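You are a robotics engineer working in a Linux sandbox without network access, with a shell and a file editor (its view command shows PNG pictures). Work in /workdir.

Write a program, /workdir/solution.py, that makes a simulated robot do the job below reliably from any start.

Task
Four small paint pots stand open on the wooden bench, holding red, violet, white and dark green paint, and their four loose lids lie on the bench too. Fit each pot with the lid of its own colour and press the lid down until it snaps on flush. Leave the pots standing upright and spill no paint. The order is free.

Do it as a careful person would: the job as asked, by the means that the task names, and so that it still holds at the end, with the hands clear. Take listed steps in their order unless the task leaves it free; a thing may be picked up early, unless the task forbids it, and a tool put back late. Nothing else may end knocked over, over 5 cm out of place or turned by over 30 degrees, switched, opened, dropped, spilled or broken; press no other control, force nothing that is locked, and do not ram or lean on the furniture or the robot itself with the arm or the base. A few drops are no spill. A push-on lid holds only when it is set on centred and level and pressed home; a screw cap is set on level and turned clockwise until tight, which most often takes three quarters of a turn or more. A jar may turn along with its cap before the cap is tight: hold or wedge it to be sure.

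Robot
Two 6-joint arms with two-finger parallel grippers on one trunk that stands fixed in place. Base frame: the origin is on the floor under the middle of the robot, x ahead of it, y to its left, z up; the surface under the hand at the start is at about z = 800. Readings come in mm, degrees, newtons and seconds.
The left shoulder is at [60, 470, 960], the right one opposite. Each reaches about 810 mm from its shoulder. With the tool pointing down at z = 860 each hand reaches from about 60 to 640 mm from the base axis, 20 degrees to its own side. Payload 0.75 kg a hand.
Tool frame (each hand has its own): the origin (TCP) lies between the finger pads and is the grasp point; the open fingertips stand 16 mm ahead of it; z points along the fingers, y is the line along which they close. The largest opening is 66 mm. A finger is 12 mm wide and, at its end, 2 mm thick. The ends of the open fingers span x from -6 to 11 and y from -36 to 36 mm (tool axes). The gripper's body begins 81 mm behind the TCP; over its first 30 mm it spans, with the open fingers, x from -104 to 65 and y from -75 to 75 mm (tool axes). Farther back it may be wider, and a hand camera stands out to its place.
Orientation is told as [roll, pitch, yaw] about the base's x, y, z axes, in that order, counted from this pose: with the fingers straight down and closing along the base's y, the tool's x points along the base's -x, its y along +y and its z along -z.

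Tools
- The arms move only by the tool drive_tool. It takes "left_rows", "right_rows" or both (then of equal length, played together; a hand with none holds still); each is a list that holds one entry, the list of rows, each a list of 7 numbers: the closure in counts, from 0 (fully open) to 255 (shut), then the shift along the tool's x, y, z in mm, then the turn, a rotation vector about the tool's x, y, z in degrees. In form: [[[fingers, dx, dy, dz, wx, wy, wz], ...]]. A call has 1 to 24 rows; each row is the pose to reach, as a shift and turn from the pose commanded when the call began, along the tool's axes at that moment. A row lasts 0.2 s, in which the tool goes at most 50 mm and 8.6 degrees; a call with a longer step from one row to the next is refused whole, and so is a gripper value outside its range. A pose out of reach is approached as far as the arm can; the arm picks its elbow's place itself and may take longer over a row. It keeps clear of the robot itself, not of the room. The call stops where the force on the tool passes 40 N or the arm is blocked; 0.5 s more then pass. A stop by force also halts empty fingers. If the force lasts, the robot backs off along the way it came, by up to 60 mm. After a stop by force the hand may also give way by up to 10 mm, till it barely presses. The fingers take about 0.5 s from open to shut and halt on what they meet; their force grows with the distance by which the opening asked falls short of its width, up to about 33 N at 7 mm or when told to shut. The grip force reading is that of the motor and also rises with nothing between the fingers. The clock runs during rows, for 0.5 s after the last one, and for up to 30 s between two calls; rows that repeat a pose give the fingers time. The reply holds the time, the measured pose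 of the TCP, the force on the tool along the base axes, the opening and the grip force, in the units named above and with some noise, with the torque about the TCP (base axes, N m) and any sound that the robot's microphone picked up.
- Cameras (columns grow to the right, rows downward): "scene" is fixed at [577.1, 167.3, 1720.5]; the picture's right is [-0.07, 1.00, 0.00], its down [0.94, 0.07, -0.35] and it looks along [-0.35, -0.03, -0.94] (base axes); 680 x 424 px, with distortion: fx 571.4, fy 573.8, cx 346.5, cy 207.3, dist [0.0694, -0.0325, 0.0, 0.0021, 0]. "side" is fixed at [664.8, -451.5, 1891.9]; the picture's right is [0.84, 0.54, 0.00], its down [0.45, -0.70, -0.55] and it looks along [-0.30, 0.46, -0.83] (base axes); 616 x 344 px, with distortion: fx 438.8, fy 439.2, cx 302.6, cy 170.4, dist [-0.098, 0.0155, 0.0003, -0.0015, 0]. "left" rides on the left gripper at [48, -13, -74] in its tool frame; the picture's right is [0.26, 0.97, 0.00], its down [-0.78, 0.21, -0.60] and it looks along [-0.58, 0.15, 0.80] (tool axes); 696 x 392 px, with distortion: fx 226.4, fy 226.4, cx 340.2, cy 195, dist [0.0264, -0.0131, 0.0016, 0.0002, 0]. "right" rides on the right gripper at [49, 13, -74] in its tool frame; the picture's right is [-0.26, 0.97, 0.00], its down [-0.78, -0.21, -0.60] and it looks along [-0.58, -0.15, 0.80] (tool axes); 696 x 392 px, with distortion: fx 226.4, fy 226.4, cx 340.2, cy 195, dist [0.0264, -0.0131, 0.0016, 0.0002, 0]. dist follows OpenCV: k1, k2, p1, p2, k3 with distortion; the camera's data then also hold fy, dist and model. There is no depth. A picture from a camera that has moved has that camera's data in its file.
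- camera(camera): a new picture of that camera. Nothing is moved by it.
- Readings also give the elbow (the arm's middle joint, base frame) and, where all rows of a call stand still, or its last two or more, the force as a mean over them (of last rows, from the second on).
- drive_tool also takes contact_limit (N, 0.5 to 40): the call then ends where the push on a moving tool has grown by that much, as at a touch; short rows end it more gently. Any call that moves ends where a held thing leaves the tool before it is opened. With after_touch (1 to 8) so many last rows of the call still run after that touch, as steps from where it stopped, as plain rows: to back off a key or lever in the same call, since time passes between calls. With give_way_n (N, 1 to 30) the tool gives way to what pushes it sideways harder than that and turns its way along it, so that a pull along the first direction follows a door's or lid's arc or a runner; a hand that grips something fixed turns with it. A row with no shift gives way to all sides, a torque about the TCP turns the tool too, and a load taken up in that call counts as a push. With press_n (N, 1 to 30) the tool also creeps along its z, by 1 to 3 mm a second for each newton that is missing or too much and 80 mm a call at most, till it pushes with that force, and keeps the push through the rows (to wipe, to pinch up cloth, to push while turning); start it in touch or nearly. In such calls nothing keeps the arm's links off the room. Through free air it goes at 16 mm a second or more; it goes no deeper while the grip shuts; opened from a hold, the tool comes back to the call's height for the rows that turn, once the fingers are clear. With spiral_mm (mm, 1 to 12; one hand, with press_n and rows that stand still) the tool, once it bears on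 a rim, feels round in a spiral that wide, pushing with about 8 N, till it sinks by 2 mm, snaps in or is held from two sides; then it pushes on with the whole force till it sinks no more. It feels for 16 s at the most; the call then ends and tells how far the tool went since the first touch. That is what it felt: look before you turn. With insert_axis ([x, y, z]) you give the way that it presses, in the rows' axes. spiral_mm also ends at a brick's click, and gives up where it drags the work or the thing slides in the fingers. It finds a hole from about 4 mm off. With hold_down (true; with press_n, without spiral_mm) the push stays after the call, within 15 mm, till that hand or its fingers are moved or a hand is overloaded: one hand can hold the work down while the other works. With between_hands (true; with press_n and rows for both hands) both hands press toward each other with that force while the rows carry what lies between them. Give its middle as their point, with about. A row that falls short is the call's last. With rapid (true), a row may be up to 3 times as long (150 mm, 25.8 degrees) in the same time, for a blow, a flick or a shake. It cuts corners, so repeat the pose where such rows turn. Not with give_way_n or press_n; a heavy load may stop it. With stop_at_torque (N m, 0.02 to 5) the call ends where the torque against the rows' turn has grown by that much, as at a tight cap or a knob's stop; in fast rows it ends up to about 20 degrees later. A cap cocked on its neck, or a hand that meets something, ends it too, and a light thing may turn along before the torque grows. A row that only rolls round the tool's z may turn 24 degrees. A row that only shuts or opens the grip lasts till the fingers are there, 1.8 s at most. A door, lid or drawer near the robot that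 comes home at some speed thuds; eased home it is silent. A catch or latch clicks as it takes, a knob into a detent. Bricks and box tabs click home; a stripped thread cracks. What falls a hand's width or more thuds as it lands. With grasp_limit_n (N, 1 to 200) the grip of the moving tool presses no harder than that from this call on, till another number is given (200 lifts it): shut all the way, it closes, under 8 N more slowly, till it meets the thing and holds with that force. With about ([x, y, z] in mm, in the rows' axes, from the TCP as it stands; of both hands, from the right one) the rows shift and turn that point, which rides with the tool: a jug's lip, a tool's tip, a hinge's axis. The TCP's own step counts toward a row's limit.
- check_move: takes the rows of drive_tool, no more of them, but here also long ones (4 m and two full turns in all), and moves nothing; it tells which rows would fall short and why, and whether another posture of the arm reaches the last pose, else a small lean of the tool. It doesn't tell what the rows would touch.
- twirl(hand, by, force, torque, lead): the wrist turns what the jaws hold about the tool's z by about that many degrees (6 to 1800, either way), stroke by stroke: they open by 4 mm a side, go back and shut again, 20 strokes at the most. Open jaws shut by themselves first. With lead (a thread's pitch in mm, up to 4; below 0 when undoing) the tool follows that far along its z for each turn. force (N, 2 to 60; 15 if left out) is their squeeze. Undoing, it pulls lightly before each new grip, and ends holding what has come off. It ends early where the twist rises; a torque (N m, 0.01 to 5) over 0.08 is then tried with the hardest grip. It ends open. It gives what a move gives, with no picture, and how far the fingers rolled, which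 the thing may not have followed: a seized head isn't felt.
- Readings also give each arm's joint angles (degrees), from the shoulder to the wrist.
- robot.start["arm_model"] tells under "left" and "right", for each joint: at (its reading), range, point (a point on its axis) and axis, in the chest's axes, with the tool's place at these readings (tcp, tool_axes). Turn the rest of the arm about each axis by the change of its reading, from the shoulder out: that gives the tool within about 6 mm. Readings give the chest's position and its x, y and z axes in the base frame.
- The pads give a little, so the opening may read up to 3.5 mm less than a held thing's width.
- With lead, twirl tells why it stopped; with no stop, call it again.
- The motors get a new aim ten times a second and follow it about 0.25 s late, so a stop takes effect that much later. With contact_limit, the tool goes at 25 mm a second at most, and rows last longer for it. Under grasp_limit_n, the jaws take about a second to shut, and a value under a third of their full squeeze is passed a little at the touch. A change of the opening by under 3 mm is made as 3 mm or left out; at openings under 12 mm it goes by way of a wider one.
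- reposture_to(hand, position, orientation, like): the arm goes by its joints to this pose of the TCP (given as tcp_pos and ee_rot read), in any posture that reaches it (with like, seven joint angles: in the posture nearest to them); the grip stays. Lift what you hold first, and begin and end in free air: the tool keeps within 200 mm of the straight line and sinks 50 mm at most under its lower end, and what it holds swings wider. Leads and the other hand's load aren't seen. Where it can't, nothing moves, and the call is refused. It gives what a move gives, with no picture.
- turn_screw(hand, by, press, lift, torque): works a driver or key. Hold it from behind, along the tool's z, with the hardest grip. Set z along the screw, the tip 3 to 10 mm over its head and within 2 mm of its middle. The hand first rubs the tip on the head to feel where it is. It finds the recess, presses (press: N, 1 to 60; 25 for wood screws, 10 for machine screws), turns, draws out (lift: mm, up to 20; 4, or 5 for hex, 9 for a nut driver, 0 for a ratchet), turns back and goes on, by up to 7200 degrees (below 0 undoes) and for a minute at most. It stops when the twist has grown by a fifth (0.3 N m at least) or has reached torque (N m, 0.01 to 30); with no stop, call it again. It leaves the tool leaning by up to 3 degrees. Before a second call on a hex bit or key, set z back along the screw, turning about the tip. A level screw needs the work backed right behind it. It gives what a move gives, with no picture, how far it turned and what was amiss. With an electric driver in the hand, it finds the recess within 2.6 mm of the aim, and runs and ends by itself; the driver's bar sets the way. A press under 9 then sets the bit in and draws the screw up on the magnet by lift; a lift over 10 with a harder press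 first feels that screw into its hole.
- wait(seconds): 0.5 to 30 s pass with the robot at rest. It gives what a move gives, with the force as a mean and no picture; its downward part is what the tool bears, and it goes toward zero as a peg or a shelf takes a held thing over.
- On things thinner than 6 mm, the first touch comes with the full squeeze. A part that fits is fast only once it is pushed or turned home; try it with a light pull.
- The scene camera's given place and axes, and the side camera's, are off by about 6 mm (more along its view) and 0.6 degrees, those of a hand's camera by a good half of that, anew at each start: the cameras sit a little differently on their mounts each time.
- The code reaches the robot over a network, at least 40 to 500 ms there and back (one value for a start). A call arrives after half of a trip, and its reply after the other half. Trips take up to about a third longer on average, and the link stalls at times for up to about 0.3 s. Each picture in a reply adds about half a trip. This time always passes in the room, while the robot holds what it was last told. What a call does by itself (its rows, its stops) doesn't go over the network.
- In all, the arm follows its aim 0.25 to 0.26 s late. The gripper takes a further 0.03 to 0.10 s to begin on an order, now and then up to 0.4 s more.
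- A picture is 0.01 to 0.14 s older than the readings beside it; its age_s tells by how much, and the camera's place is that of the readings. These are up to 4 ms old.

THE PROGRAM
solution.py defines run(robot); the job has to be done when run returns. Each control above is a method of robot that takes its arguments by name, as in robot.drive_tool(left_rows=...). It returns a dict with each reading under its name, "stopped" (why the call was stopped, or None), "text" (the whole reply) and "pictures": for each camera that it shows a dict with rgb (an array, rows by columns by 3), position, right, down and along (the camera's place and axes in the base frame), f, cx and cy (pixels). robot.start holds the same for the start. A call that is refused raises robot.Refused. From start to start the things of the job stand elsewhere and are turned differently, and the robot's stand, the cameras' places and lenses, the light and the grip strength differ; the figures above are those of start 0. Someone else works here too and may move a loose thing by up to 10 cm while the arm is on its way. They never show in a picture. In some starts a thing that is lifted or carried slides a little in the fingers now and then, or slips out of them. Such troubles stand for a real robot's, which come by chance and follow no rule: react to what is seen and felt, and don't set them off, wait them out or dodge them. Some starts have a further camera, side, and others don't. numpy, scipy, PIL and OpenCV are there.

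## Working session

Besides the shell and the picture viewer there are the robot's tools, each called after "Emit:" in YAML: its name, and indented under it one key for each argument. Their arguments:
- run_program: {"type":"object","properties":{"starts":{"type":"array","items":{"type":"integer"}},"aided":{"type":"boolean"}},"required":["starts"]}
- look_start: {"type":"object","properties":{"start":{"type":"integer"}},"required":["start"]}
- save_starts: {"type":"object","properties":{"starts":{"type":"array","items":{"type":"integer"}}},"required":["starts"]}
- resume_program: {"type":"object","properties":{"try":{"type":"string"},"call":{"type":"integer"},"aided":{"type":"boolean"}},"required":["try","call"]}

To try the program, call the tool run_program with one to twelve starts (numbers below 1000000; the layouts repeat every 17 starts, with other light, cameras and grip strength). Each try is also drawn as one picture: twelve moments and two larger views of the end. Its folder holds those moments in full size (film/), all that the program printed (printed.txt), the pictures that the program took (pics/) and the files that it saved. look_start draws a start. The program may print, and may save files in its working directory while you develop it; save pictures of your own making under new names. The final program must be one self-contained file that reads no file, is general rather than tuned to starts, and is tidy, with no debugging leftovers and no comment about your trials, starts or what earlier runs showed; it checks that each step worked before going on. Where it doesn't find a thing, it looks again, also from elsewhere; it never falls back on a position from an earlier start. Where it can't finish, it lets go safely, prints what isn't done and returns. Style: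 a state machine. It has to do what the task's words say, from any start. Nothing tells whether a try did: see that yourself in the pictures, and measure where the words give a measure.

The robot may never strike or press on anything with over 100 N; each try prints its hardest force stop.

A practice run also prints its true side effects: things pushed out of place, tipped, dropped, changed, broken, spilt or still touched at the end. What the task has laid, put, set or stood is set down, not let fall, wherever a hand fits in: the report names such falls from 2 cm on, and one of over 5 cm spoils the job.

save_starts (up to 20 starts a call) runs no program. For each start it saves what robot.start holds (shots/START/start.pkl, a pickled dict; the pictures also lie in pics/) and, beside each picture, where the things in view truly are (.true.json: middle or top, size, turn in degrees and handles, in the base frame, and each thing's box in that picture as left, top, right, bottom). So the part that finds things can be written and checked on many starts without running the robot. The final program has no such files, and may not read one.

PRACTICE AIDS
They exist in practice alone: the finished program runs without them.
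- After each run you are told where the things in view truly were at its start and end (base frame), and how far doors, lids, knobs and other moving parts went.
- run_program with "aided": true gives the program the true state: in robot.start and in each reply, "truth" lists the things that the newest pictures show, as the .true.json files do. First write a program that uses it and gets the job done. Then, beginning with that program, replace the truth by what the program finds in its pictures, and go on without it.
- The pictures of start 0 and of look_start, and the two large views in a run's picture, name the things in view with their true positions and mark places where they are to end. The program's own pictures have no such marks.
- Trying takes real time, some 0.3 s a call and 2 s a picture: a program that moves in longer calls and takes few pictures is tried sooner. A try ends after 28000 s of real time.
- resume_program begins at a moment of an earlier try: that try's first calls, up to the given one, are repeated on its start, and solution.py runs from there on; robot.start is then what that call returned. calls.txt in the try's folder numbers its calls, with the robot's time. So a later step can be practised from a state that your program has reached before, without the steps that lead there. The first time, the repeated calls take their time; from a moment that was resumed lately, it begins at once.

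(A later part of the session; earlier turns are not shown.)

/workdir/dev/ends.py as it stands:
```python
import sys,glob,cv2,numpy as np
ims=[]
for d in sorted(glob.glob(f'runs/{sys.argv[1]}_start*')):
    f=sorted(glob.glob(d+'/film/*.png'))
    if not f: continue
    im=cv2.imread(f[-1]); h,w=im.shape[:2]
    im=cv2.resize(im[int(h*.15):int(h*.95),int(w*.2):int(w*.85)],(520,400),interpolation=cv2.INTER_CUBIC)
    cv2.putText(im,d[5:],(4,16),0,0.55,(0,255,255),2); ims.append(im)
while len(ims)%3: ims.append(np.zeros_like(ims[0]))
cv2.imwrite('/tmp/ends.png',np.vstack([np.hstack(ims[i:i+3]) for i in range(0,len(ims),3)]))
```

Emit:
run_program:
  starts: [160,161,162,163,164,167,168,169,174,182,183,185]

```text
start 160: the program ran to its end; ended at 605 s after 300 calls; force stops 0; side effects: none; picture: runs/041_start160/film.png
truly, at the start (base frame, mm): red paint pot middle [412.0, 343.0, 830.0], turned -63.0 degrees; violet paint pot middle [490.0, 149.0, 830.0], turned 89.0 degrees; white paint pot middle [518.0, 74.0, 830.0], turned 113.0 degrees; dark green paint pot middle [524.0, -12.0, 830.0], turned -141.0 degrees; violet pot lid middle [420.0, 270.0, 804.0], turned -90.0 degrees; white pot lid middle [420.0, -90.0, 804.0], turned -90.0 degrees; dark green pot lid middle [420.0, 30.0, 804.0], turned -90.0 degrees; fine brush middle [454.0, 189.0, 803.0], turned -96.0 degrees; red pot lid middle [419.0, 150.0, 804.0], turned -91.0 degrees; bare lime panel middle [665.0, 405.0, 809.0], turned -88.0 degrees; gessoed panel middle [665.0, 265.0, 809.0], turned -91.0 degrees; drying rack middle [680.0, 620.0, 850.0], turned -90.0 degrees; brush drawer middle [519.0, 512.0, 670.0], slid to 0.0 (shut 0.0, open 340.0); agate burnisher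 middle [568.0, -210.0, 806.0], turned 90.0 degrees; gilded panel middle [665.0, 125.0, 809.0], turned -89.0 degrees; varnish brush middle [597.0, -223.0, 806.0], turned 90.0 degrees
truly, at the end (base frame, mm): red paint pot middle [411.0, 343.0, 830.0], turned -63.0 degrees; violet paint pot middle [490.0, 150.0, 830.0], turned 89.0 degrees; white paint pot middle [517.0, 75.0, 830.0], turned 113.0 degrees; dark green paint pot middle [520.0, -8.0, 830.0], turned -141.0 degrees; red pot lid middle [411.0, 343.0, 860.0], turned -62.0 degrees; fine brush middle [454.0, 189.0, 803.0], turned -96.0 degrees; violet pot lid middle [490.0, 150.0, 860.0], turned 89.0 degrees; water mister trigger middle [625.0, -604.0, 980.0], turned to -0.0 degrees (shut 0.0, open 20.0); sanding block middle [620.0, -390.0, 815.0], turned 0.0 degrees; sponge middle [620.0, -470.0, 816.0]
truly, parts that move: brush drawer slides from 0 (shut) to 340 (open) mm: 0 at the start, 0 to 0 on the way, 0 at the end; gilding drawer slides from 0 (shut) to 340 (open) mm: 0 at the start, 0 to 0 on the way, 0 at the end; water mister trigger turns from 0 (shut) to 20 (open) degrees: -0 at the start, -0 to -0 on the way, -0 at the end; card drawer slides from 0 (shut) to 340 (open) mm: 0 at the start, 0 to 0 on the way, 0 at the end; light box power button slides from 0 (shut) to 2 (open) mm: -0 at the start, -0 to -0 on the way, -0 at the end
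The red lid sits flush on its pot.
The violet lid sits flush on its pot.
The dark green lid sits flush on its pot.
The white lid sits flush on its pot.

start 161: the program ran to its end; ended at 561 s after 268 calls; force stops 0; side effects: none; picture: runs/041_start161/film.png
truly, at the start (base frame, mm): red paint pot middle [418.0, 313.0, 830.0], turned 10.0 degrees; violet paint pot middle [445.0, 109.0, 830.0], turned -170.0 degrees; white paint pot middle [445.0, -135.0, 830.0], turned 80.0 degrees; dark green paint pot middle [436.0, -213.0, 830.0], turned -117.0 degrees; red pot lid middle [370.0, 100.0, 804.0], turned -90.0 degrees; white pot lid middle [370.0, -140.0, 804.0], turned -90.0 degrees; violet pot lid middle [370.0, 220.0, 804.0], turned -90.0 degrees; dark green pot lid middle [370.0, -20.0, 804.0], turned -90.0 degrees; fine brush middle [410.0, 61.0, 803.0], turned 4.0 degrees; agate burnisher middle [518.0, -260.0, 806.0], turned 90.0 degrees; varnish brush middle [547.0, -273.0, 806.0], turned 90.0 degrees; bole brush middle [575.0, -270.0, 805.0], turned 90.0 degrees; finished olive panel middle [615.0, -65.0, 809.0], turned -92.0 degrees; gessoed panel middle [615.0, 215.0, 809.0], turned -91.0 degrees; gilded panel middle [615.0, 75.0, 809.0], turned -89.0 degrees; flat gesso brush middle [625.0, -270.0, 808.0], turned 90.0 degrees
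truly, at the end (base frame, mm): red paint pot middle [417.0, 313.0, 830.0], turned 10.0 degrees; violet paint pot middle [445.0, 109.0, 830.0], turned -171.0 degrees; white paint pot middle [444.0, -137.0, 830.0], turned 80.0 degrees; dark green paint pot middle [436.0, -213.0, 830.0], turned -117.0 degrees; red pot lid middle [417.0, 313.0, 860.0], turned -79.0 degrees; dark green pot lid middle [436.0, -213.0, 860.0], turned -117.0 degrees; white pot lid middle [444.0, -137.0, 860.0], turned -9.0 degrees; agate burnisher middle [518.0, -260.0, 806.0], turned 90.0 degrees; sanding block middle [570.0, -440.0, 815.0], turned 0.0 degrees; water mister trigger middle [575.0, -654.0, 980.0], turned to -0.0 degrees (shut 0.0, open 20.0); sponge middle [570.0, -520.0, 816.0]; violet pot lid middle [445.0, 109.0, 860.0], turned 100.0 degrees; varnish brush middle [547.0, -273.0, 806.0], turned 90.0 degrees; bole brush middle [575.0, -270.0, 805.0], turned 90.0 degrees; bare lime panel middle [615.0, 355.0, 809.0], turned -88.0 degrees; drying rack middle [630.0, 570.0, 850.0], turned -90.0 degrees
truly, parts that move: water mister trigger turns from 0 (shut) to 20 (open) degrees: -0 at the start, -0 to -0 on the way, -0 at the end; light box power button slides from 0 (shut) to 2 (open) mm: -0 at the start, -0 to -0 on the way, -0 at the end
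The dark green lid sits flush on its pot.
The white lid sits flush on its pot.
The violet lid sits flush on its pot.
The red lid sits flush on its pot.

start 162: the simulator could not run this start; take another

start 163: the program ran to its end; ended at 499 s after 267 calls; force stops 0; side effects: none; picture: runs/041_start163/film.png
truly, at the start (base frame, mm): red paint pot middle [463.0, 345.0, 830.0], turned 118.0 degrees; violet paint pot middle [528.0, 196.0, 830.0], turned 63.0 degrees; white paint pot middle [502.0, 24.0, 830.0], turned -28.0 degrees; dark green paint pot middle [533.0, -106.0, 830.0], turned 122.0 degrees; dark green pot lid middle [420.0, -20.0, 804.0], turned -90.0 degrees; white pot lid middle [420.0, -140.0, 804.0], turned -90.0 degrees; red pot lid middle [420.0, 100.0, 804.0], turned -90.0 degrees; violet pot lid middle [420.0, 220.0, 804.0], turned -90.0 degrees; agate burnisher middle [568.0, -260.0, 806.0], turned 90.0 degrees; finished olive panel middle [665.0, -65.0, 809.0], turned -92.0 degrees; varnish brush middle [597.0, -273.0, 806.0], turned 90.0 degrees; bole brush middle [625.0, -270.0, 805.0], turned 90.0 degrees; fine brush middle [514.0, 251.0, 803.0], turned -122.0 degrees; gilded panel middle [665.0, 75.0, 809.0], turned -89.0 degrees; card drawer middle [519.0, -248.0, 670.0], slid to 0.0 (shut 0.0, open 340.0); gilding drawer middle [519.0, 107.0, 670.0], slid to 0.0 (shut 0.0, open 340.0)
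truly, at the end (base frame, mm): red paint pot middle [463.0, 346.0, 830.0], turned 118.0 degrees; violet paint pot middle [528.0, 196.0, 830.0], turned 63.0 degrees; white paint pot middle [500.0, 21.0, 830.0], turned -29.0 degrees; dark green paint pot middle [531.0, -107.0, 830.0], turned 122.0 degrees; red pot lid middle [463.0, 346.0, 860.0], turned -61.0 degrees; fine brush middle [514.0, 251.0, 803.0], turned -122.0 degrees; violet pot lid middle [528.0, 196.0, 860.0], turned -117.0 degrees; agate burnisher middle [568.0, -260.0, 806.0], turned 90.0 degrees; sanding block middle [620.0, -440.0, 815.0], turned 0.0 degrees; water mister trigger middle [625.0, -654.0, 980.0], turned to -0.0 degrees (shut 0.0, open 20.0)
truly, parts that move: card drawer slides from 0 (shut) to 340 (open) mm: 0 at the start, 0 to 0 on the way, 0 at the end; gilding drawer slides from 0 (shut) to 340 (open) mm: 0 at the start, 0 to 0 on the way, 0 at the end; light box power button slides from 0 (shut) to 2 (open) mm: -0 at the start, -0 to -0 on the way, -0 at the end; water mister trigger turns from 0 (shut) to 20 (open) degrees: -0 at the start, -0 to -0 on the way, -0 at the end
The red lid sits flush on its pot.
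The violet lid sits flush on its pot.
The dark green lid sits flush on its pot.
The white lid sits flush on its pot.

start 164: the program ran to its end; ended at 854 s after 464 calls; force stops 0; side effects: none; picture: runs/041_start164/film.png
truly, at the start (base frame, mm): red paint pot middle [467.0, 351.0, 830.0], turned 93.0 degrees; violet paint pot middle [464.0, 119.0, 830.0], turned -12.0 degrees; white paint pot middle [461.0, -26.0, 830.0], turned 89.0 degrees; dark green paint pot middle [370.0, -181.0, 830.0], turned -152.0 degrees; violet pot lid middle [370.0, 270.0, 804.0], turned -90.0 degrees; red pot lid middle [370.0, 150.0, 804.0], turned -90.0 degrees; white pot lid middle [370.0, -90.0, 804.0], turned -90.0 degrees; dark green pot lid middle [370.0, 30.0, 804.0], turned -90.0 degrees; fine brush middle [517.0, 150.0, 817.0], turned 160.0 degrees; gessoed panel middle [615.0, 265.0, 809.0], turned -91.0 degrees; agate burnisher middle [518.0, -210.0, 806.0], turned 90.0 degrees; gilded panel middle [615.0, 125.0, 809.0], turned -89.0 degrees; varnish brush middle [547.0, -223.0, 806.0], turned 90.0 degrees; bare lime panel middle [615.0, 405.0, 809.0], turned -88.0 degrees; bole brush middle [575.0, -220.0, 805.0], turned 90.0 degrees; gilding drawer middle [469.0, 157.0, 670.0], slid to 0.0 (shut 0.0, open 340.0)
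truly, at the end (base frame, mm): red paint pot middle [465.0, 352.0, 830.0], turned 93.0 degrees; violet paint pot middle [463.0, 120.0, 830.0], turned -12.0 degrees; white paint pot middle [460.0, -27.0, 830.0], turned 89.0 degrees; dark green paint pot middle [370.0, -181.0, 830.0], turned -152.0 degrees; red pot lid middle [465.0, 352.0, 860.0], turned -87.0 degrees; dark green pot lid middle [370.0, -181.0, 860.0], turned -62.0 degrees; water mister trigger middle [575.0, -604.0, 980.0], turned to -0.0 degrees (shut 0.0, open 20.0); sanding block middle [570.0, -390.0, 815.0], turned 0.0 degrees; sponge middle [570.0, -470.0, 816.0]; violet pot lid middle [463.0, 120.0, 860.0], turned -102.0 degrees; agate burnisher middle [518.0, -210.0, 806.0], turned 90.0 degrees; water mister middle [575.0, -635.0, 912.0], turned -90.0 degrees; varnish brush middle [547.0, -223.0, 806.0], turned 90.0 degrees; teaspoon middle [565.0, -535.0, 807.0], turned 0.0 degrees; bare lime panel middle [615.0, 405.0, 809.0], turned -88.0 degrees; stirring stick middle [515.0, -660.0, 802.0], turned -90.0 degrees
truly, parts that move: gilding drawer slides from 0 (shut) to 340 (open) mm: 0 at the start, 0 to 0 on the way, 0 at the end; water mister trigger turns from 0 (shut) to 20 (open) degrees: -0 at the start, -0 to -0 on the way, -0 at the end; light box power button slides from 0 (shut) to 2 (open) mm: -0 at the start, -0 to -0 on the way, -0 at the end; card drawer slides from 0 (shut) to 340 (open) mm: 0 at the start, 0 to 0 on the way, 0 at the end
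grasp: the lid has slipped out of the fingers
grasp: the lid has slipped out of the fingers
The violet lid sits flush on its pot.
The red lid sits flush on its pot.
The dark green lid sits flush on its pot.
The white lid sits flush on its pot.

start 167: the program ran to its end; ended at 499 s after 269 calls; force stops 0; side effects: none; picture: runs/041_start167/film.png
truly, at the start (base frame, mm): red paint pot middle [464.0, 234.0, 830.0], turned 130.0 degrees; violet paint pot middle [470.0, 83.0, 830.0], turned 88.0 degrees; white paint pot middle [451.0, -40.0, 830.0], turned 66.0 degrees; dark green paint pot middle [457.0, -271.0, 830.0], turned -70.0 degrees; red pot lid middle [370.0, 100.0, 804.0], turned -90.0 degrees; violet pot lid middle [370.0, 220.0, 804.0], turned -90.0 degrees; fine brush middle [431.0, 126.0, 803.0], turned -89.0 degrees; dark green pot lid middle [370.0, -20.0, 804.0], turned -90.0 degrees; white pot lid middle [370.0, -140.0, 804.0], turned -90.0 degrees; gessoed panel middle [615.0, 215.0, 809.0], turned -91.0 degrees; gilded panel middle [615.0, 75.0, 809.0], turned -89.0 degrees; gilding drawer middle [469.0, 107.0, 670.0], slid to 0.0 (shut 0.0, open 340.0); agate burnisher middle [518.0, -260.0, 806.0], turned 90.0 degrees; bare lime panel middle [615.0, 355.0, 809.0], turned -88.0 degrees; varnish brush middle [547.0, -273.0, 806.0], turned 90.0 degrees; finished olive panel middle [615.0, -65.0, 809.0], turned -92.0 degrees
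truly, at the end (base frame, mm): red paint pot middle [463.0, 234.0, 830.0], turned 130.0 degrees; violet paint pot middle [469.0, 83.0, 830.0], turned 88.0 degrees; white paint pot middle [451.0, -40.0, 830.0], turned 66.0 degrees; dark green paint pot middle [457.0, -271.0, 830.0], turned -70.0 degrees; dark green pot lid middle [457.0, -271.0, 860.0], turned -70.0 degrees; red pot lid middle [463.0, 234.0, 860.0], turned -140.0 degrees; agate burnisher middle [518.0, -260.0, 806.0], turned 90.0 degrees; sanding block middle [570.0, -440.0, 815.0], turned 0.0 degrees; water mister trigger middle [575.0, -654.0, 980.0], turned to -0.0 degrees (shut 0.0, open 20.0); varnish brush middle [547.0, -273.0, 806.0], turned 90.0 degrees; sponge middle [570.0, -520.0, 816.0]; fine brush middle [431.0, 126.0, 803.0], turned -89.0 degrees; bole brush middle [575.0, -270.0, 805.0], turned 90.0 degrees; bare lime panel middle [615.0, 355.0, 809.0], turned -88.0 degrees; violet pot lid middle [469.0, 83.0, 860.0], turned -93.0 degrees; drying rack middle [630.0, 570.0, 850.0], turned -90.0 degrees
truly, parts that move: gilding drawer slides from 0 (shut) to 340 (open) mm: 0 at the start, 0 to 0 on the way, 0 at the end; brush drawer slides from 0 (shut) to 340 (open) mm: 0 at the start, 0 to 0 on the way, 0 at the end; water mister trigger turns from 0 (shut) to 20 (open) degrees: -0 at the start, -0 to -0 on the way, -0 at the end; light box power button slides from 0 (shut) to 2 (open) mm: -0 at the start, -0 to -0 on the way, -0 at the end; card drawer slides from 0 (shut) to 340 (open) mm: 0 at the start, 0 to 0 on the way, 0 at the end
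The dark green lid sits flush on its pot.
The white lid sits flush on its pot.
The violet lid sits flush on its pot.
The red lid sits flush on its pot.

start 168: the program ran to its end; ended at 549 s after 278 calls; force stops 0; side effects: none; picture: runs/041_start168/film.png
truly, at the start (base frame, mm): red paint pot middle [458.0, 320.0, 830.0], turned 16.0 degrees; violet paint pot middle [456.0, 176.0, 830.0], turned -102.0 degrees; white paint pot middle [444.0, -12.0, 830.0], turned -33.0 degrees; dark green paint pot middle [389.0, -217.0, 830.0], turned 44.0 degrees; violet pot lid middle [370.0, 220.0, 804.0], turned -90.0 degrees; red pot lid middle [370.0, 100.0, 804.0], turned -90.0 degrees; dark green pot lid middle [370.0, -20.0, 804.0], turned -90.0 degrees; fine brush middle [487.0, 123.0, 803.0], turned 73.0 degrees; white pot lid middle [370.0, -140.0, 804.0], turned -90.0 degrees; gessoed panel middle [615.0, 215.0, 809.0], turned -91.0 degrees; gilded panel middle [615.0, 75.0, 809.0], turned -89.0 degrees; gilding drawer middle [469.0, 107.0, 670.0], slid to 0.0 (shut 0.0, open 340.0); agate burnisher middle [518.0, -260.0, 806.0], turned 90.0 degrees; bare lime panel middle [615.0, 355.0, 809.0], turned -88.0 degrees; varnish brush middle [547.0, -273.0, 806.0], turned 90.0 degrees; finished olive panel middle [615.0, -65.0, 809.0], turned -92.0 degrees
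truly, at the end (base frame, mm): red paint pot middle [455.0, 321.0, 830.0], turned 15.0 degrees; violet paint pot middle [453.0, 176.0, 830.0], turned -102.0 degrees; white paint pot middle [440.0, -7.0, 830.0], turned -32.0 degrees; dark green paint pot middle [387.0, -218.0, 830.0], turned 44.0 degrees; red pot lid middle [455.0, 321.0, 860.0], turned 17.0 degrees; dark green pot lid middle [387.0, -218.0, 860.0], turned -46.0 degrees; violet pot lid middle [453.0, 176.0, 860.0], turned -102.0 degrees; agate burnisher middle [518.0, -260.0, 806.0], turned 90.0 degrees; sanding block middle [570.0, -440.0, 815.0], turned 0.0 degrees; water mister trigger middle [575.0, -654.0, 980.0], turned to -0.0 degrees (shut 0.0, open 20.0); sponge middle [570.0, -520.0, 816.0]; varnish brush middle [547.0, -273.0, 806.0], turned 90.0 degrees; bole brush middle [575.0, -270.0, 805.0], turned 90.0 degrees; bare lime panel middle [615.0, 355.0, 809.0], turned -88.0 degrees; drying rack middle [630.0, 570.0, 850.0], turned -90.0 degrees; teaspoon middle [565.0, -585.0, 807.0], turned 0.0 degrees
truly, parts that move: gilding drawer slides from 0 (shut) to 340 (open) mm: 0 at the start, 0 to 0 on the way, 0 at the end; brush drawer slides from 0 (shut) to 340 (open) mm: 0 at the start, 0 to 0 on the way, 0 at the end; water mister trigger turns from 0 (shut) to 20 (open) degrees: -0 at the start, -0 to -0 on the way, -0 at the end; light box power button slides from 0 (shut) to 2 (open) mm: -0 at the start, -0 to -0 on the way, -0 at the end; card drawer slides from 0 (shut) to 340 (open) mm: 0 at the start, 0 to 0 on the way, 0 at the end
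The dark green lid sits flush on its pot.
The red lid sits flush on its pot.
The violet lid sits flush on its pot.
The white lid sits flush on its pot.

start 169: the program ran to its end; ended at 579 s after 330 calls; force stops 0; side effects: none; picture: runs/041_start169/film.png
truly, at the start (base frame, mm): red paint pot middle [474.0, 305.0, 830.0], turned 164.0 degrees; violet paint pot middle [477.0, 167.0, 830.0], turned -82.0 degrees; white paint pot middle [440.0, 84.0, 830.0], turned -178.0 degrees; dark green paint pot middle [445.0, -122.0, 830.0], turned -65.0 degrees; violet pot lid middle [370.0, 270.0, 804.0], turned -90.0 degrees; white pot lid middle [370.0, -90.0, 804.0], turned -90.0 degrees; dark green pot lid middle [370.0, 30.0, 804.0], turned -90.0 degrees; red pot lid middle [370.0, 150.0, 804.0], turned -90.0 degrees; bare lime panel middle [615.0, 405.0, 809.0], turned -88.0 degrees; gessoed panel middle [615.0, 265.0, 809.0], turned -91.0 degrees; fine brush middle [520.0, 130.0, 803.0], turned 93.0 degrees; gilded panel middle [615.0, 125.0, 809.0], turned -89.0 degrees; agate burnisher middle [518.0, -210.0, 806.0], turned 90.0 degrees; varnish brush middle [547.0, -223.0, 806.0], turned 90.0 degrees; drying rack middle [630.0, 620.0, 850.0], turned -90.0 degrees; finished olive panel middle [615.0, -15.0, 809.0], turned -92.0 degrees
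truly, at the end (base frame, mm): red paint pot middle [474.0, 305.0, 830.0], turned 163.0 degrees; violet paint pot middle [475.0, 168.0, 830.0], turned -82.0 degrees; white paint pot middle [438.0, 86.0, 830.0], turned -178.0 degrees; dark green paint pot middle [444.0, -123.0, 830.0], turned -65.0 degrees; red pot lid middle [474.0, 305.0, 860.0], turned -17.0 degrees; water mister trigger middle [575.0, -604.0, 980.0], turned to -0.0 degrees (shut 0.0, open 20.0); violet pot lid middle [475.0, 168.0, 860.0], turned -81.0 degrees; sanding block middle [570.0, -390.0, 815.0], turned 0.0 degrees; sponge middle [570.0, -470.0, 816.0]; dark green pot lid middle [444.0, -123.0, 860.0], turned -155.0 degrees; agate burnisher middle [518.0, -210.0, 806.0], turned 90.0 degrees; white pot lid middle [438.0, 86.0, 860.0], turned -87.0 degrees; water mister middle [575.0, -635.0, 912.0], turned -90.0 degrees; teaspoon middle [565.0, -535.0, 807.0], turned 0.0 degrees; varnish brush middle [547.0, -223.0, 806.0], turned 90.0 degrees; stirring stick middle [515.0, -660.0, 802.0], turned -90.0 degrees
truly, parts that move: card drawer slides from 0 (shut) to 340 (open) mm: 0 at the start, 0 to 0 on the way, 0 at the end; gilding drawer slides from 0 (shut) to 340 (open) mm: 0 at the start, 0 to 0 on the way, 0 at the end; light box power button slides from 0 (shut) to 2 (open) mm: -0 at the start, -0 to -0 on the way, -0 at the end; water mister trigger turns from 0 (shut) to 20 (open) degrees: -0 at the start, -0 to -0 on the way, -0 at the end
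The dark green lid sits flush on its pot.
set_on: the lid has slipped out of the fingers
The violet lid sits flush on its pot.
The red lid sits flush on its pot.
The white lid sits flush on its pot.

start 174: the program ran to its end; ended at 621 s after 317 calls; force stops 0; side effects: none; picture: runs/041_start174/film.png
truly, at the start (base frame, mm): red paint pot middle [376.0, 308.0, 830.0], turned 64.0 degrees; violet paint pot middle [481.0, 185.0, 830.0], turned 45.0 degrees; white paint pot middle [443.0, 59.0, 830.0], turned 122.0 degrees; dark green paint pot middle [425.0, -259.0, 830.0], turned 4.0 degrees; white pot lid middle [370.0, -140.0, 804.0], turned -90.0 degrees; dark green pot lid middle [370.0, -20.0, 804.0], turned -90.0 degrees; red pot lid middle [370.0, 100.0, 804.0], turned -90.0 degrees; agate burnisher middle [518.0, -260.0, 806.0], turned 90.0 degrees; violet pot lid middle [370.0, 220.0, 804.0], turned -90.0 degrees; varnish brush middle [547.0, -273.0, 806.0], turned 90.0 degrees; finished olive panel middle [615.0, -65.0, 809.0], turned -92.0 degrees; bole brush middle [575.0, -270.0, 805.0], turned 90.0 degrees; fine brush middle [470.0, 240.0, 803.0], turned -147.0 degrees; gilded panel middle [615.0, 75.0, 809.0], turned -89.0 degrees; flat gesso brush middle [625.0, -270.0, 808.0], turned 90.0 degrees; card drawer middle [469.0, -248.0, 670.0], slid to 0.0 (shut 0.0, open 340.0)
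truly, at the end (base frame, mm): red paint pot middle [375.0, 309.0, 830.0], turned 64.0 degrees; violet paint pot middle [481.0, 185.0, 830.0], turned 45.0 degrees; white paint pot middle [442.0, 60.0, 830.0], turned 122.0 degrees; dark green paint pot middle [425.0, -259.0, 830.0], turned 4.0 degrees; red pot lid middle [375.0, 309.0, 860.0], turned 63.0 degrees; dark green pot lid middle [425.0, -259.0, 860.0], turned -175.0 degrees; fine brush middle [470.0, 238.0, 803.0], turned -146.0 degrees; violet pot lid middle [481.0, 185.0, 860.0], turned 134.0 degrees; agate burnisher middle [518.0, -260.0, 806.0], turned 90.0 degrees; sanding block middle [570.0, -440.0, 815.0], turned 0.0 degrees; water mister trigger middle [575.0, -654.0, 980.0], turned to -0.0 degrees (shut 0.0, open 20.0); sponge middle [570.0, -520.0, 816.0]; varnish brush middle [547.0, -273.0, 806.0], turned 90.0 degrees; bole brush middle [575.0, -270.0, 805.0], turned 90.0 degrees; bare lime panel middle [615.0, 355.0, 809.0], turned -88.0 degrees; white pot lid middle [442.0, 60.0, 860.0], turned -58.0 degrees
truly, parts that move: card drawer slides from 0 (shut) to 340 (open) mm: 0 at the start, 0 to 0 on the way, 0 at the end; water mister trigger turns from 0 (shut) to 20 (open) degrees: -0 at the start, -0 to -0 on the way, -0 at the end; brush drawer slides from 0 (shut) to 340 (open) mm: 0 at the start, 0 to 0 on the way, 0 at the end; gilding drawer slides from 0 (shut) to 340 (open) mm: 0 at the start, 0 to 0 on the way, 0 at the end; light box power button slides from 0 (shut) to 2 (open) mm: -0 at the start, -0 to -0 on the way, -0 at the end
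The dark green lid sits flush on its pot.
The violet lid sits flush on its pot.
bring: the lid has slipped out of the fingers
The red lid sits flush on its pot.
The white lid sits flush on its pot.

start 182: the program ran to its end; ended at 622 s after 329 calls; force stops 0; side effects: none; picture: runs/041_start182/film.png
truly, at the start (base frame, mm): red paint pot middle [466.0, 175.0, 830.0], turned -156.0 degrees; violet paint pot middle [471.0, 70.0, 830.0], turned -69.0 degrees; white paint pot middle [460.0, -10.0, 830.0], turned 19.0 degrees; dark green paint pot middle [396.0, -256.0, 830.0], turned -98.0 degrees; red pot lid middle [370.0, 100.0, 804.0], turned -90.0 degrees; violet pot lid middle [370.0, 220.0, 804.0], turned -90.0 degrees; white pot lid middle [370.0, -140.0, 804.0], turned -90.0 degrees; dark green pot lid middle [370.0, -20.0, 804.0], turned -90.0 degrees; fine brush middle [514.0, 39.0, 803.0], turned 99.0 degrees; gessoed panel middle [615.0, 215.0, 809.0], turned -91.0 degrees; agate burnisher middle [518.0, -260.0, 806.0], turned 90.0 degrees; gilded panel middle [615.0, 75.0, 809.0], turned -89.0 degrees; varnish brush middle [547.0, -273.0, 806.0], turned 90.0 degrees; gilding drawer middle [469.0, 107.0, 670.0], slid to 0.0 (shut 0.0, open 340.0); bole brush middle [575.0, -270.0, 805.0], turned 90.0 degrees; bare lime panel middle [615.0, 355.0, 809.0], turned -88.0 degrees
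truly, at the end (base frame, mm): red paint pot middle [467.0, 176.0, 830.0], turned -156.0 degrees; violet paint pot middle [470.0, 72.0, 830.0], turned -69.0 degrees; white paint pot middle [456.0, -13.0, 830.0], turned 22.0 degrees; dark green paint pot middle [395.0, -256.0, 830.0], turned -98.0 degrees; dark green pot lid middle [395.0, -256.0, 860.0], turned -8.0 degrees; red pot lid middle [467.0, 176.0, 860.0], turned -65.0 degrees; sanding block middle [570.0, -440.0, 815.0], turned 0.0 degrees; agate burnisher middle [518.0, -260.0, 806.0], turned 90.0 degrees; water mister trigger middle [575.0, -654.0, 980.0], turned to -0.0 degrees (shut 0.0, open 20.0); sponge middle [570.0, -520.0, 816.0]; varnish brush middle [547.0, -273.0, 806.0], turned 90.0 degrees; bole brush middle [575.0, -270.0, 805.0], turned 90.0 degrees; bare lime panel middle [615.0, 355.0, 809.0], turned -88.0 degrees; teaspoon middle [565.0, -585.0, 807.0], turned 0.0 degrees
truly, parts that move: gilding drawer slides from 0 (shut) to 340 (open) mm: 0 at the start, 0 to 0 on the way, 0 at the end; water mister trigger turns from 0 (shut) to 20 (open) degrees: -0 at the start, -0 to -0 on the way, -0 at the end; light box power button slides from 0 (shut) to 2 (open) mm: -0 at the start, -0 to -0 on the way, -0 at the end; card drawer slides from 0 (shut) to 340 (open) mm: 0 at the start, 0 to 0 on the way, 0 at the end
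The dark green lid sits flush on its pot.
set_on: the lid is not seen between the fingers
find_lid: the white lid has been moved
The white lid sits flush on its pot.
The red lid sits flush on its pot.
The violet lid sits flush on its pot.

start 183: the program ran to its end; ended at 706 s after 400 calls; force stops 0; side effects: none; picture: runs/041_start183/film.png
truly, at the start (base frame, mm): red paint pot middle [514.0, 351.0, 830.0], turned 171.0 degrees; violet paint pot middle [524.0, 225.0, 830.0], turned 127.0 degrees; white paint pot middle [509.0, 83.0, 830.0], turned -92.0 degrees; dark green paint pot middle [472.0, -192.0, 830.0], turned 168.0 degrees; white pot lid middle [420.0, -90.0, 804.0], turned -90.0 degrees; violet pot lid middle [420.0, 270.0, 804.0], turned -90.0 degrees; dark green pot lid middle [420.0, 30.0, 804.0], turned -90.0 degrees; fine brush middle [466.0, 245.0, 803.0], turned -65.0 degrees; red pot lid middle [420.0, 150.0, 804.0], turned -90.0 degrees; agate burnisher middle [568.0, -210.0, 806.0], turned 90.0 degrees; gessoed panel middle [665.0, 265.0, 809.0], turned -91.0 degrees; varnish brush middle [597.0, -223.0, 806.0], turned 90.0 degrees; bare lime panel middle [665.0, 405.0, 809.0], turned -88.0 degrees; bole brush middle [625.0, -220.0, 805.0], turned 90.0 degrees
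truly, at the end (base frame, mm): red paint pot middle [514.0, 351.0, 830.0], turned 171.0 degrees; violet paint pot middle [523.0, 225.0, 830.0], turned 127.0 degrees; white paint pot middle [507.0, 84.0, 830.0], turned -92.0 degrees; dark green paint pot middle [471.0, -193.0, 830.0], turned 168.0 degrees; red pot lid middle [514.0, 351.0, 860.0], turned -10.0 degrees; dark green pot lid middle [471.0, -193.0, 860.0], turned -101.0 degrees; fine brush middle [466.0, 245.0, 803.0], turned -65.0 degrees; violet pot lid middle [523.0, 225.0, 860.0], turned -143.0 degrees; water mister trigger middle [625.0, -604.0, 980.0], turned to -0.0 degrees (shut 0.0, open 20.0); sanding block middle [620.0, -390.0, 815.0], turned 0.0 degrees; sponge middle [620.0, -470.0, 816.0]
truly, parts that move: water mister trigger turns from 0 (shut) to 20 (open) degrees: -0 at the start, -0 to -0 on the way, -0 at the end; gilding drawer slides from 0 (shut) to 340 (open) mm: 0 at the start, 0 to 0 on the way, 0 at the end; card drawer slides from 0 (shut) to 340 (open) mm: 0 at the start, 0 to 0 on the way, 0 at the end; light box power button slides from 0 (shut) to 2 (open) mm: -0 at the start, -0 to -0 on the way, -0 at the end; brush drawer slides from 0 (shut) to 340 (open) mm: 0 at the start, 0 to 0 on the way, 0 at the end
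The red lid sits flush on its pot.
The violet lid sits flush on its pot.
The dark green lid sits flush on its pot.
put_down: the lid has slipped out of the fingers
The white lid sits flush on its pot.

start 185: the program ran to its end; ended at 512 s after 266 calls; force stops 0; side effects: none; picture: runs/041_start185/film.png
truly, at the start (base frame, mm): red paint pot middle [458.0, 320.0, 830.0], turned 16.0 degrees; violet paint pot middle [456.0, 176.0, 830.0], turned -102.0 degrees; white paint pot middle [444.0, -12.0, 830.0], turned -33.0 degrees; dark green paint pot middle [389.0, -217.0, 830.0], turned 44.0 degrees; dark green pot lid middle [370.0, -20.0, 804.0], turned -90.0 degrees; white pot lid middle [370.0, -140.0, 804.0], turned -90.0 degrees; red pot lid middle [370.0, 100.0, 804.0], turned -90.0 degrees; violet pot lid middle [370.0, 220.0, 804.0], turned -90.0 degrees; fine brush middle [487.0, 123.0, 803.0], turned 73.0 degrees; agate burnisher middle [518.0, -260.0, 806.0], turned 90.0 degrees; finished olive panel middle [615.0, -65.0, 809.0], turned -92.0 degrees; varnish brush middle [547.0, -273.0, 806.0], turned 90.0 degrees; gilded panel middle [615.0, 75.0, 809.0], turned -89.0 degrees; bole brush middle [575.0, -270.0, 805.0], turned 90.0 degrees; gessoed panel middle [615.0, 215.0, 809.0], turned -91.0 degrees
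truly, at the end (base frame, mm): red paint pot middle [455.0, 320.0, 830.0], turned 15.0 degrees; violet paint pot middle [455.0, 176.0, 830.0], turned -102.0 degrees; white paint pot middle [443.0, -11.0, 830.0], turned -32.0 degrees; dark green paint pot middle [388.0, -218.0, 830.0], turned 44.0 degrees; red pot lid middle [455.0, 320.0, 860.0], turned 16.0 degrees; dark green pot lid middle [388.0, -218.0, 860.0], turned -46.0 degrees; violet pot lid middle [455.0, 176.0, 860.0], turned -101.0 degrees; sanding block middle [570.0, -440.0, 815.0], turned 0.0 degrees; agate burnisher middle [518.0, -260.0, 806.0], turned 90.0 degrees; water mister trigger middle [575.0, -654.0, 980.0], turned to -0.0 degrees (shut 0.0, open 20.0); sponge middle [570.0, -520.0, 816.0]; varnish brush middle [547.0, -273.0, 806.0], turned 90.0 degrees; bole brush middle [575.0, -270.0, 805.0], turned 90.0 degrees; bare lime panel middle [615.0, 355.0, 809.0], turned -88.0 degrees; drying rack middle [630.0, 570.0, 850.0], turned -90.0 degrees; teaspoon middle [565.0, -585.0, 807.0], turned 0.0 degrees
truly, parts that move: gilding drawer slides from 0 (shut) to 340 (open) mm: 0 at the start, 0 to 0 on the way, 0 at the end; light box power button slides from 0 (shut) to 2 (open) mm: -0 at the start, -0 to -0 on the way, -0 at the end; card drawer slides from 0 (shut) to 340 (open) mm: 0 at the start, 0 to 0 on the way, 0 at the end; water mister trigger turns from 0 (shut) to 20 (open) degrees: -0 at the start, -0 to -0 on the way, -0 at the end
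The dark green lid sits flush on its pot.
The red lid sits flush on its pot.
The violet lid sits flush on its pot.
The white lid sits flush on its pot.
```

```bash
cd /workdir && python3 dev/ends.py 040 && cp /tmp/ends.png /tmp/ends40.png && python3 dev/ends.py 041 && cp /tmp/ends.png /tmp/ends41.png; for d in runs/040_* runs/041_*; do [ -f $d/printed.txt ] && echo "$d flush=$(grep -c 'sits flush' $d/printed.txt) doubts=$(grep -c '^Not' $d/printed.txt) same=$(cmp -s $d/solution.py solution.py && echo y)"; done; ls runs/041_start182/pics | wc -l; ls runs/041_start182/pics | grep png | tr '\n' ' '
```

```text
runs/040_start150 flush=4 doubts=0 same=y
runs/040_start152 flush=4 doubts=0 same=y
runs/040_start153 flush=4 doubts=0 same=y
runs/040_start155 flush=4 doubts=0 same=y
runs/040_start156 flush=4 doubts=0 same=y
runs/040_start158 flush=4 doubts=0 same=y
runs/040_start159 flush=4 doubts=0 same=y
runs/040_start165 flush=4 doubts=0 same=y
runs/041_start160 flush=4 doubts=0 same=y
runs/041_start161 flush=4 doubts=0 same=y
runs/041_start163 flush=4 doubts=0 same=y
runs/041_start164 flush=4 doubts=0 same=y
runs/041_start167 flush=4 doubts=0 same=y
runs/041_start168 flush=4 doubts=0 same=y
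runs/041_start169 flush=4 doubts=0 same=y
runs/041_start174 flush=4 doubts=0 same=y
runs/041_start182 flush=4 doubts=0 same=y
runs/041_start183 flush=4 doubts=0 same=y
runs/041_start185 flush=4 doubts=0 same=y
180
000_left.png 000_right.png 000_scene.png 000_side.png 006_left.png 010_left.png 013_left.png 017_left.png 021_left.png 024_left.png 028_left.png 032_left.png 035_left.png 039_left.png 045_right.png 048_right.png 052_right.png 056_right.png 059_right.png 063_right.png 067_right.png 070_right.png 074_right.png 078_right.png 082_right.png 085_right.png 089_right.png 093_right.png 096_right.png 101_right.png 107_right.png 112_right.png 119_right.png 122_right.png 126_right.png 129_right.png 136_right.png 140_right.png 143_right.png 146_right.png 150_right.png 153_right.png 158_right.png 163_right.png 168_right.png 178_right.png 184_right.png 194_right.png 197_right.png 200_right.png 204_right.png 207_right.png 211_right.png 215_right.png 218_right.png 221_right.png 224_right.png 229_right.png 234_right.png 239_right.png 246_right.png 249_right.png 253_right.png 256_right.png 262_right.png 267_left.png 270_left.png 273_left.png 276_left.png 280_left.png 284_left.png 289_left.png 294_left.png 302_left.png 308_left.png 312_left.png 315_left.png 321_left.png 324_left.png 328_left.png 331_left.png 334_left.png 337_left.png 342_left.png 347_left.png 351_left.png 359_left.png 362_left.png 365_left.png 371_left.png 
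```

View /tmp/ends40.png

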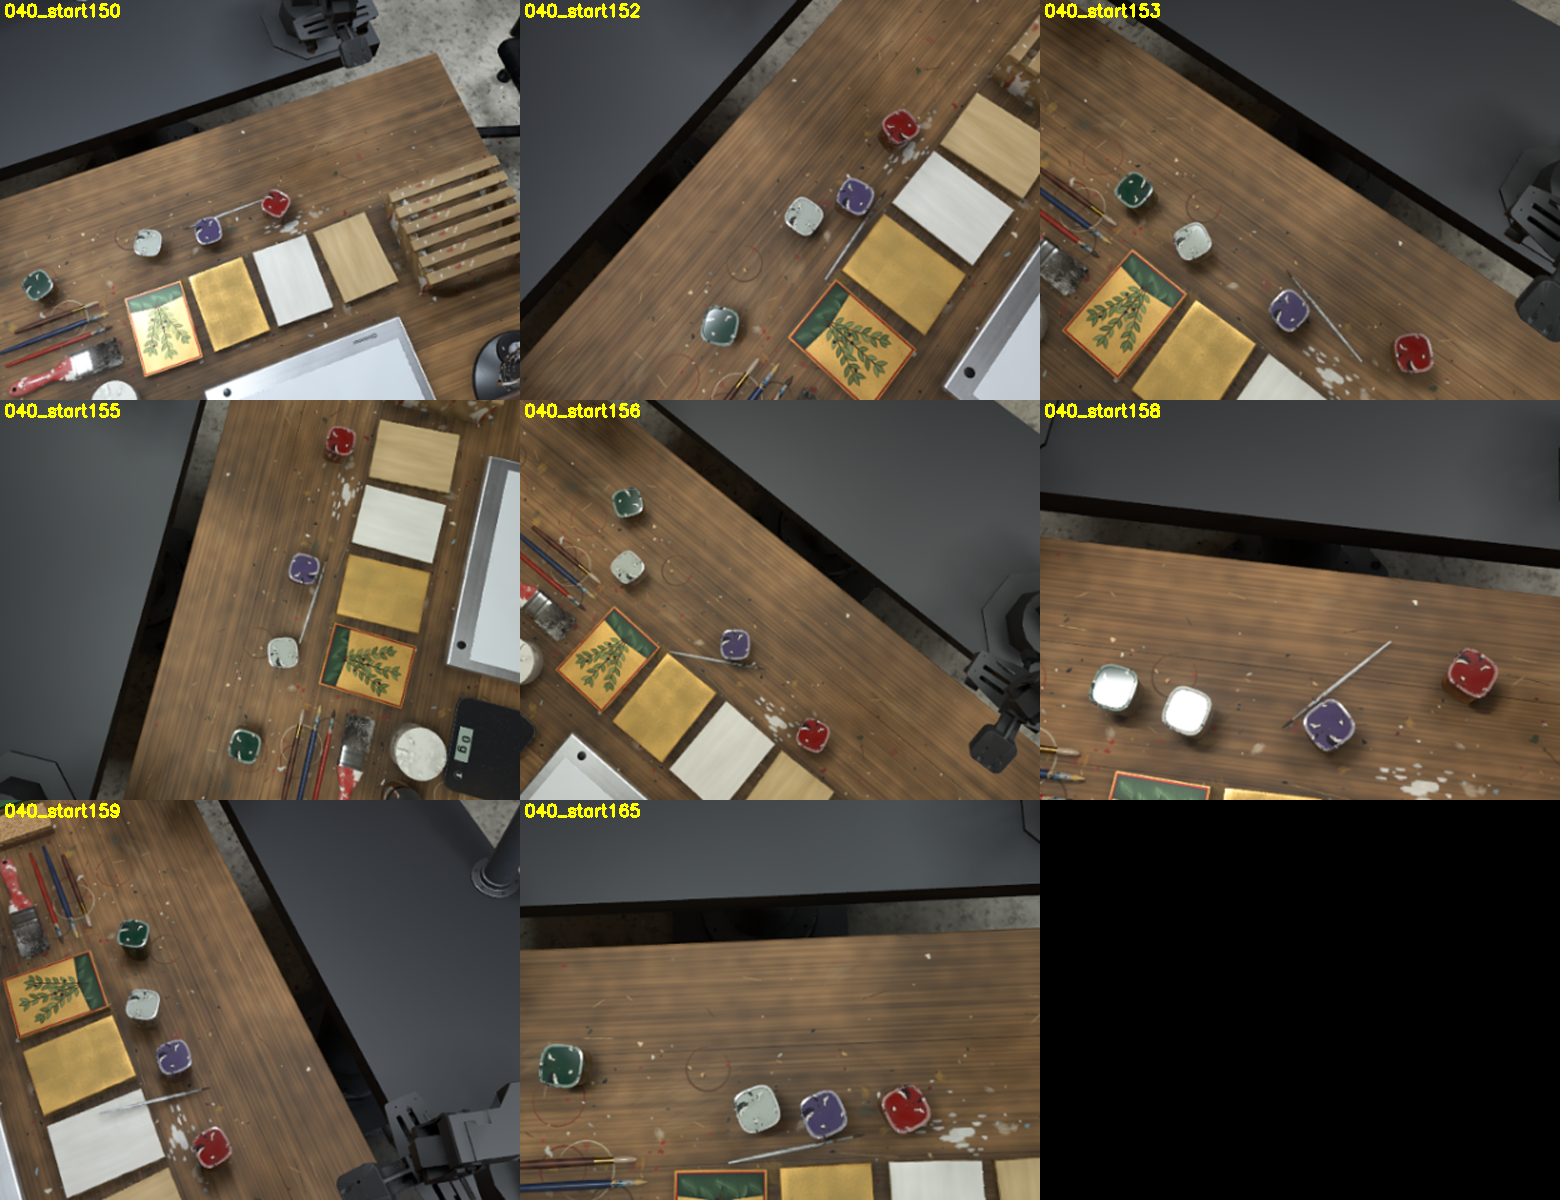

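View /tmp/ends41.png

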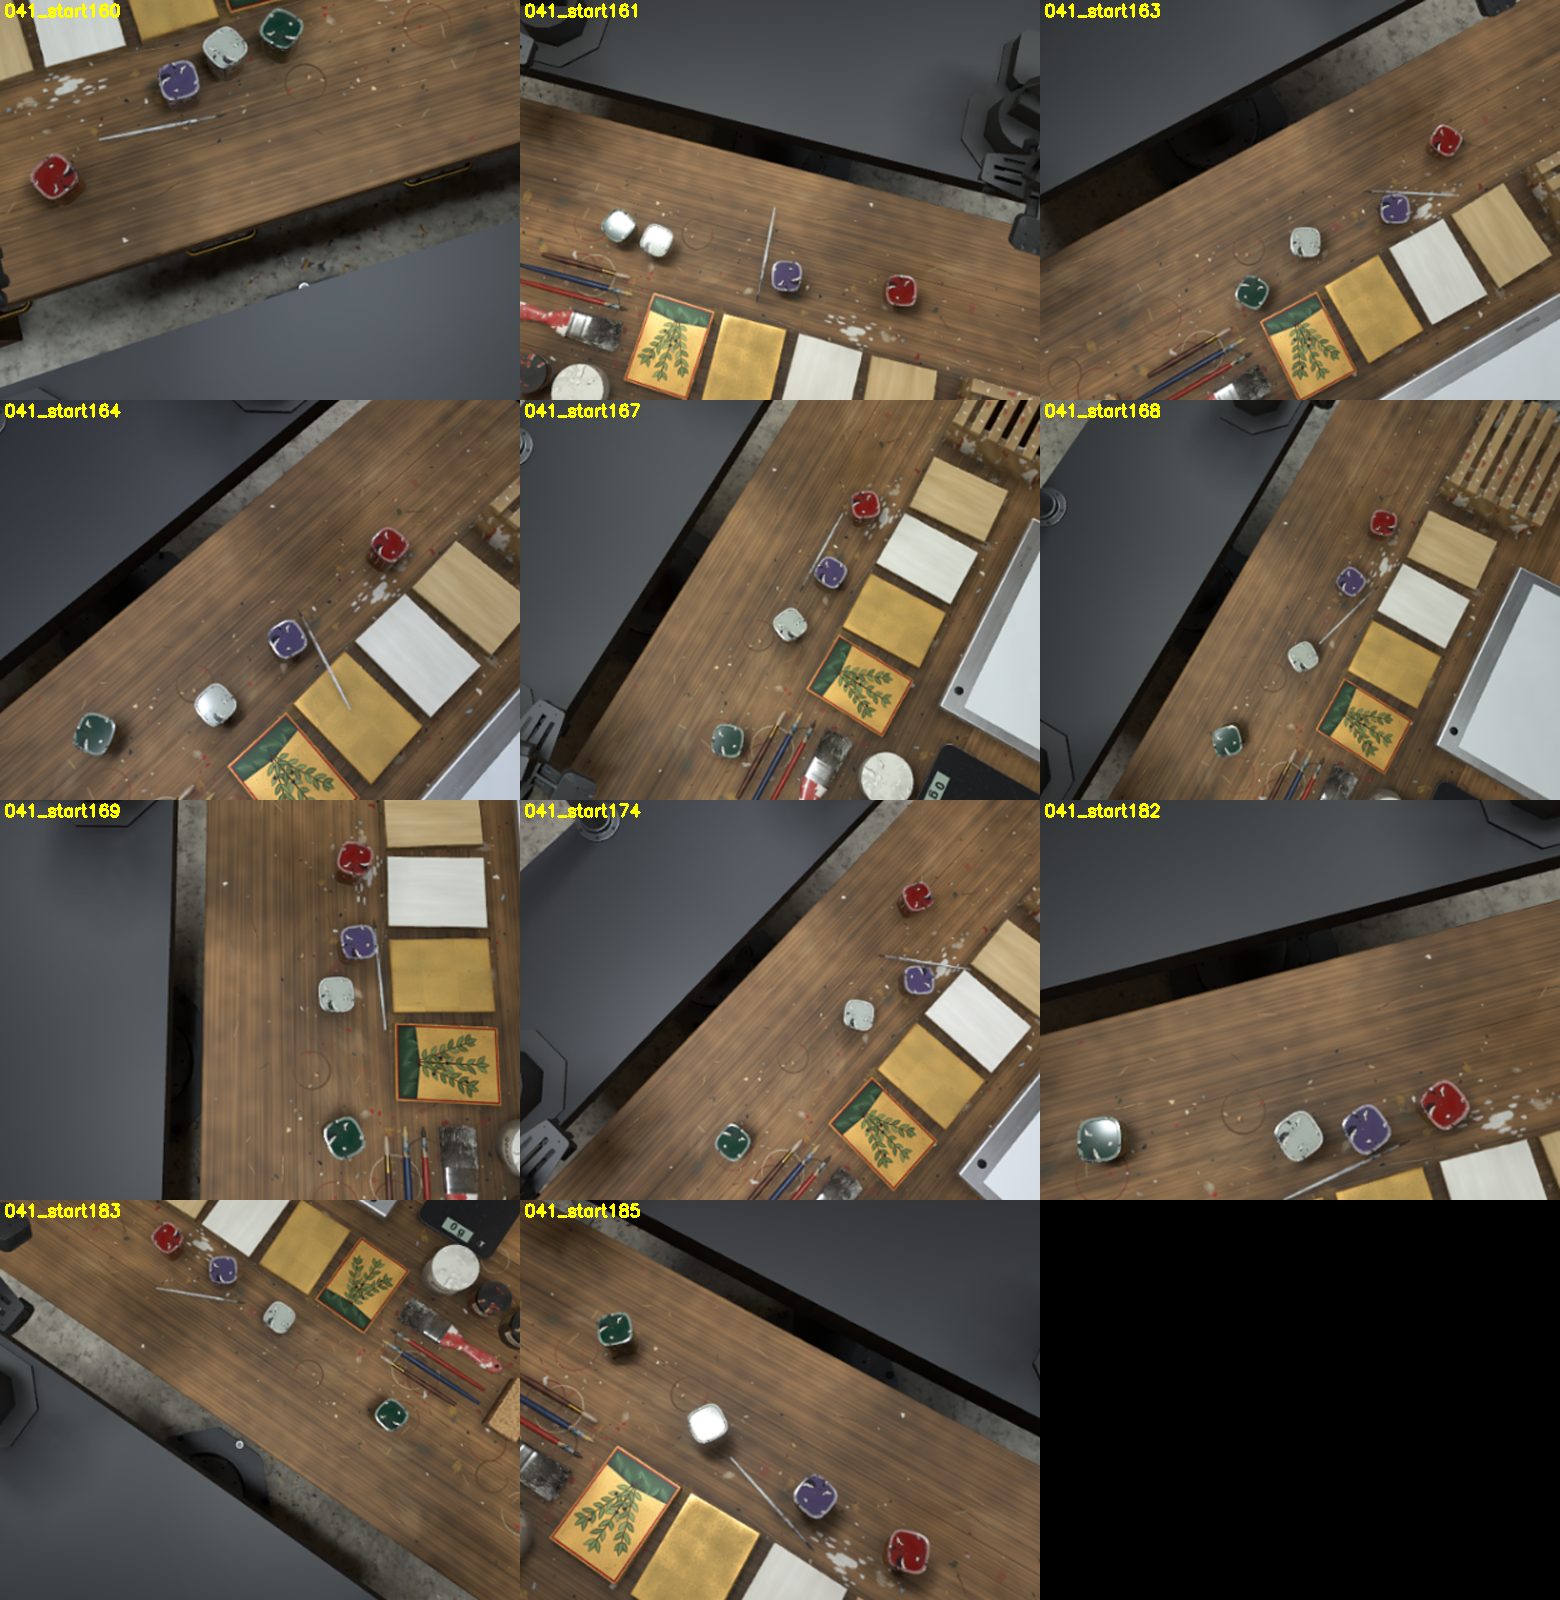

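```bash
cd /workdir && python3 - <<'E'
import cv2,numpy as np
ns=[158,163,168,178,184,194,197,200,204]
ims=[]
for n in ns:
    im=cv2.imread(f'runs/041_start182/pics/{n:03d}_right.png'); im=cv2.resize(im,(522,294))
    cv2.putText(im,str(n),(4,16),0,0.6,(0,255,255),2); ims.append(im)
cv2.imwrite('/tmp/s182.png',np.vstack([np.hstack(ims[i:i+3]) for i in range(0,9,3)]))
E
```

```text
(no output)
```

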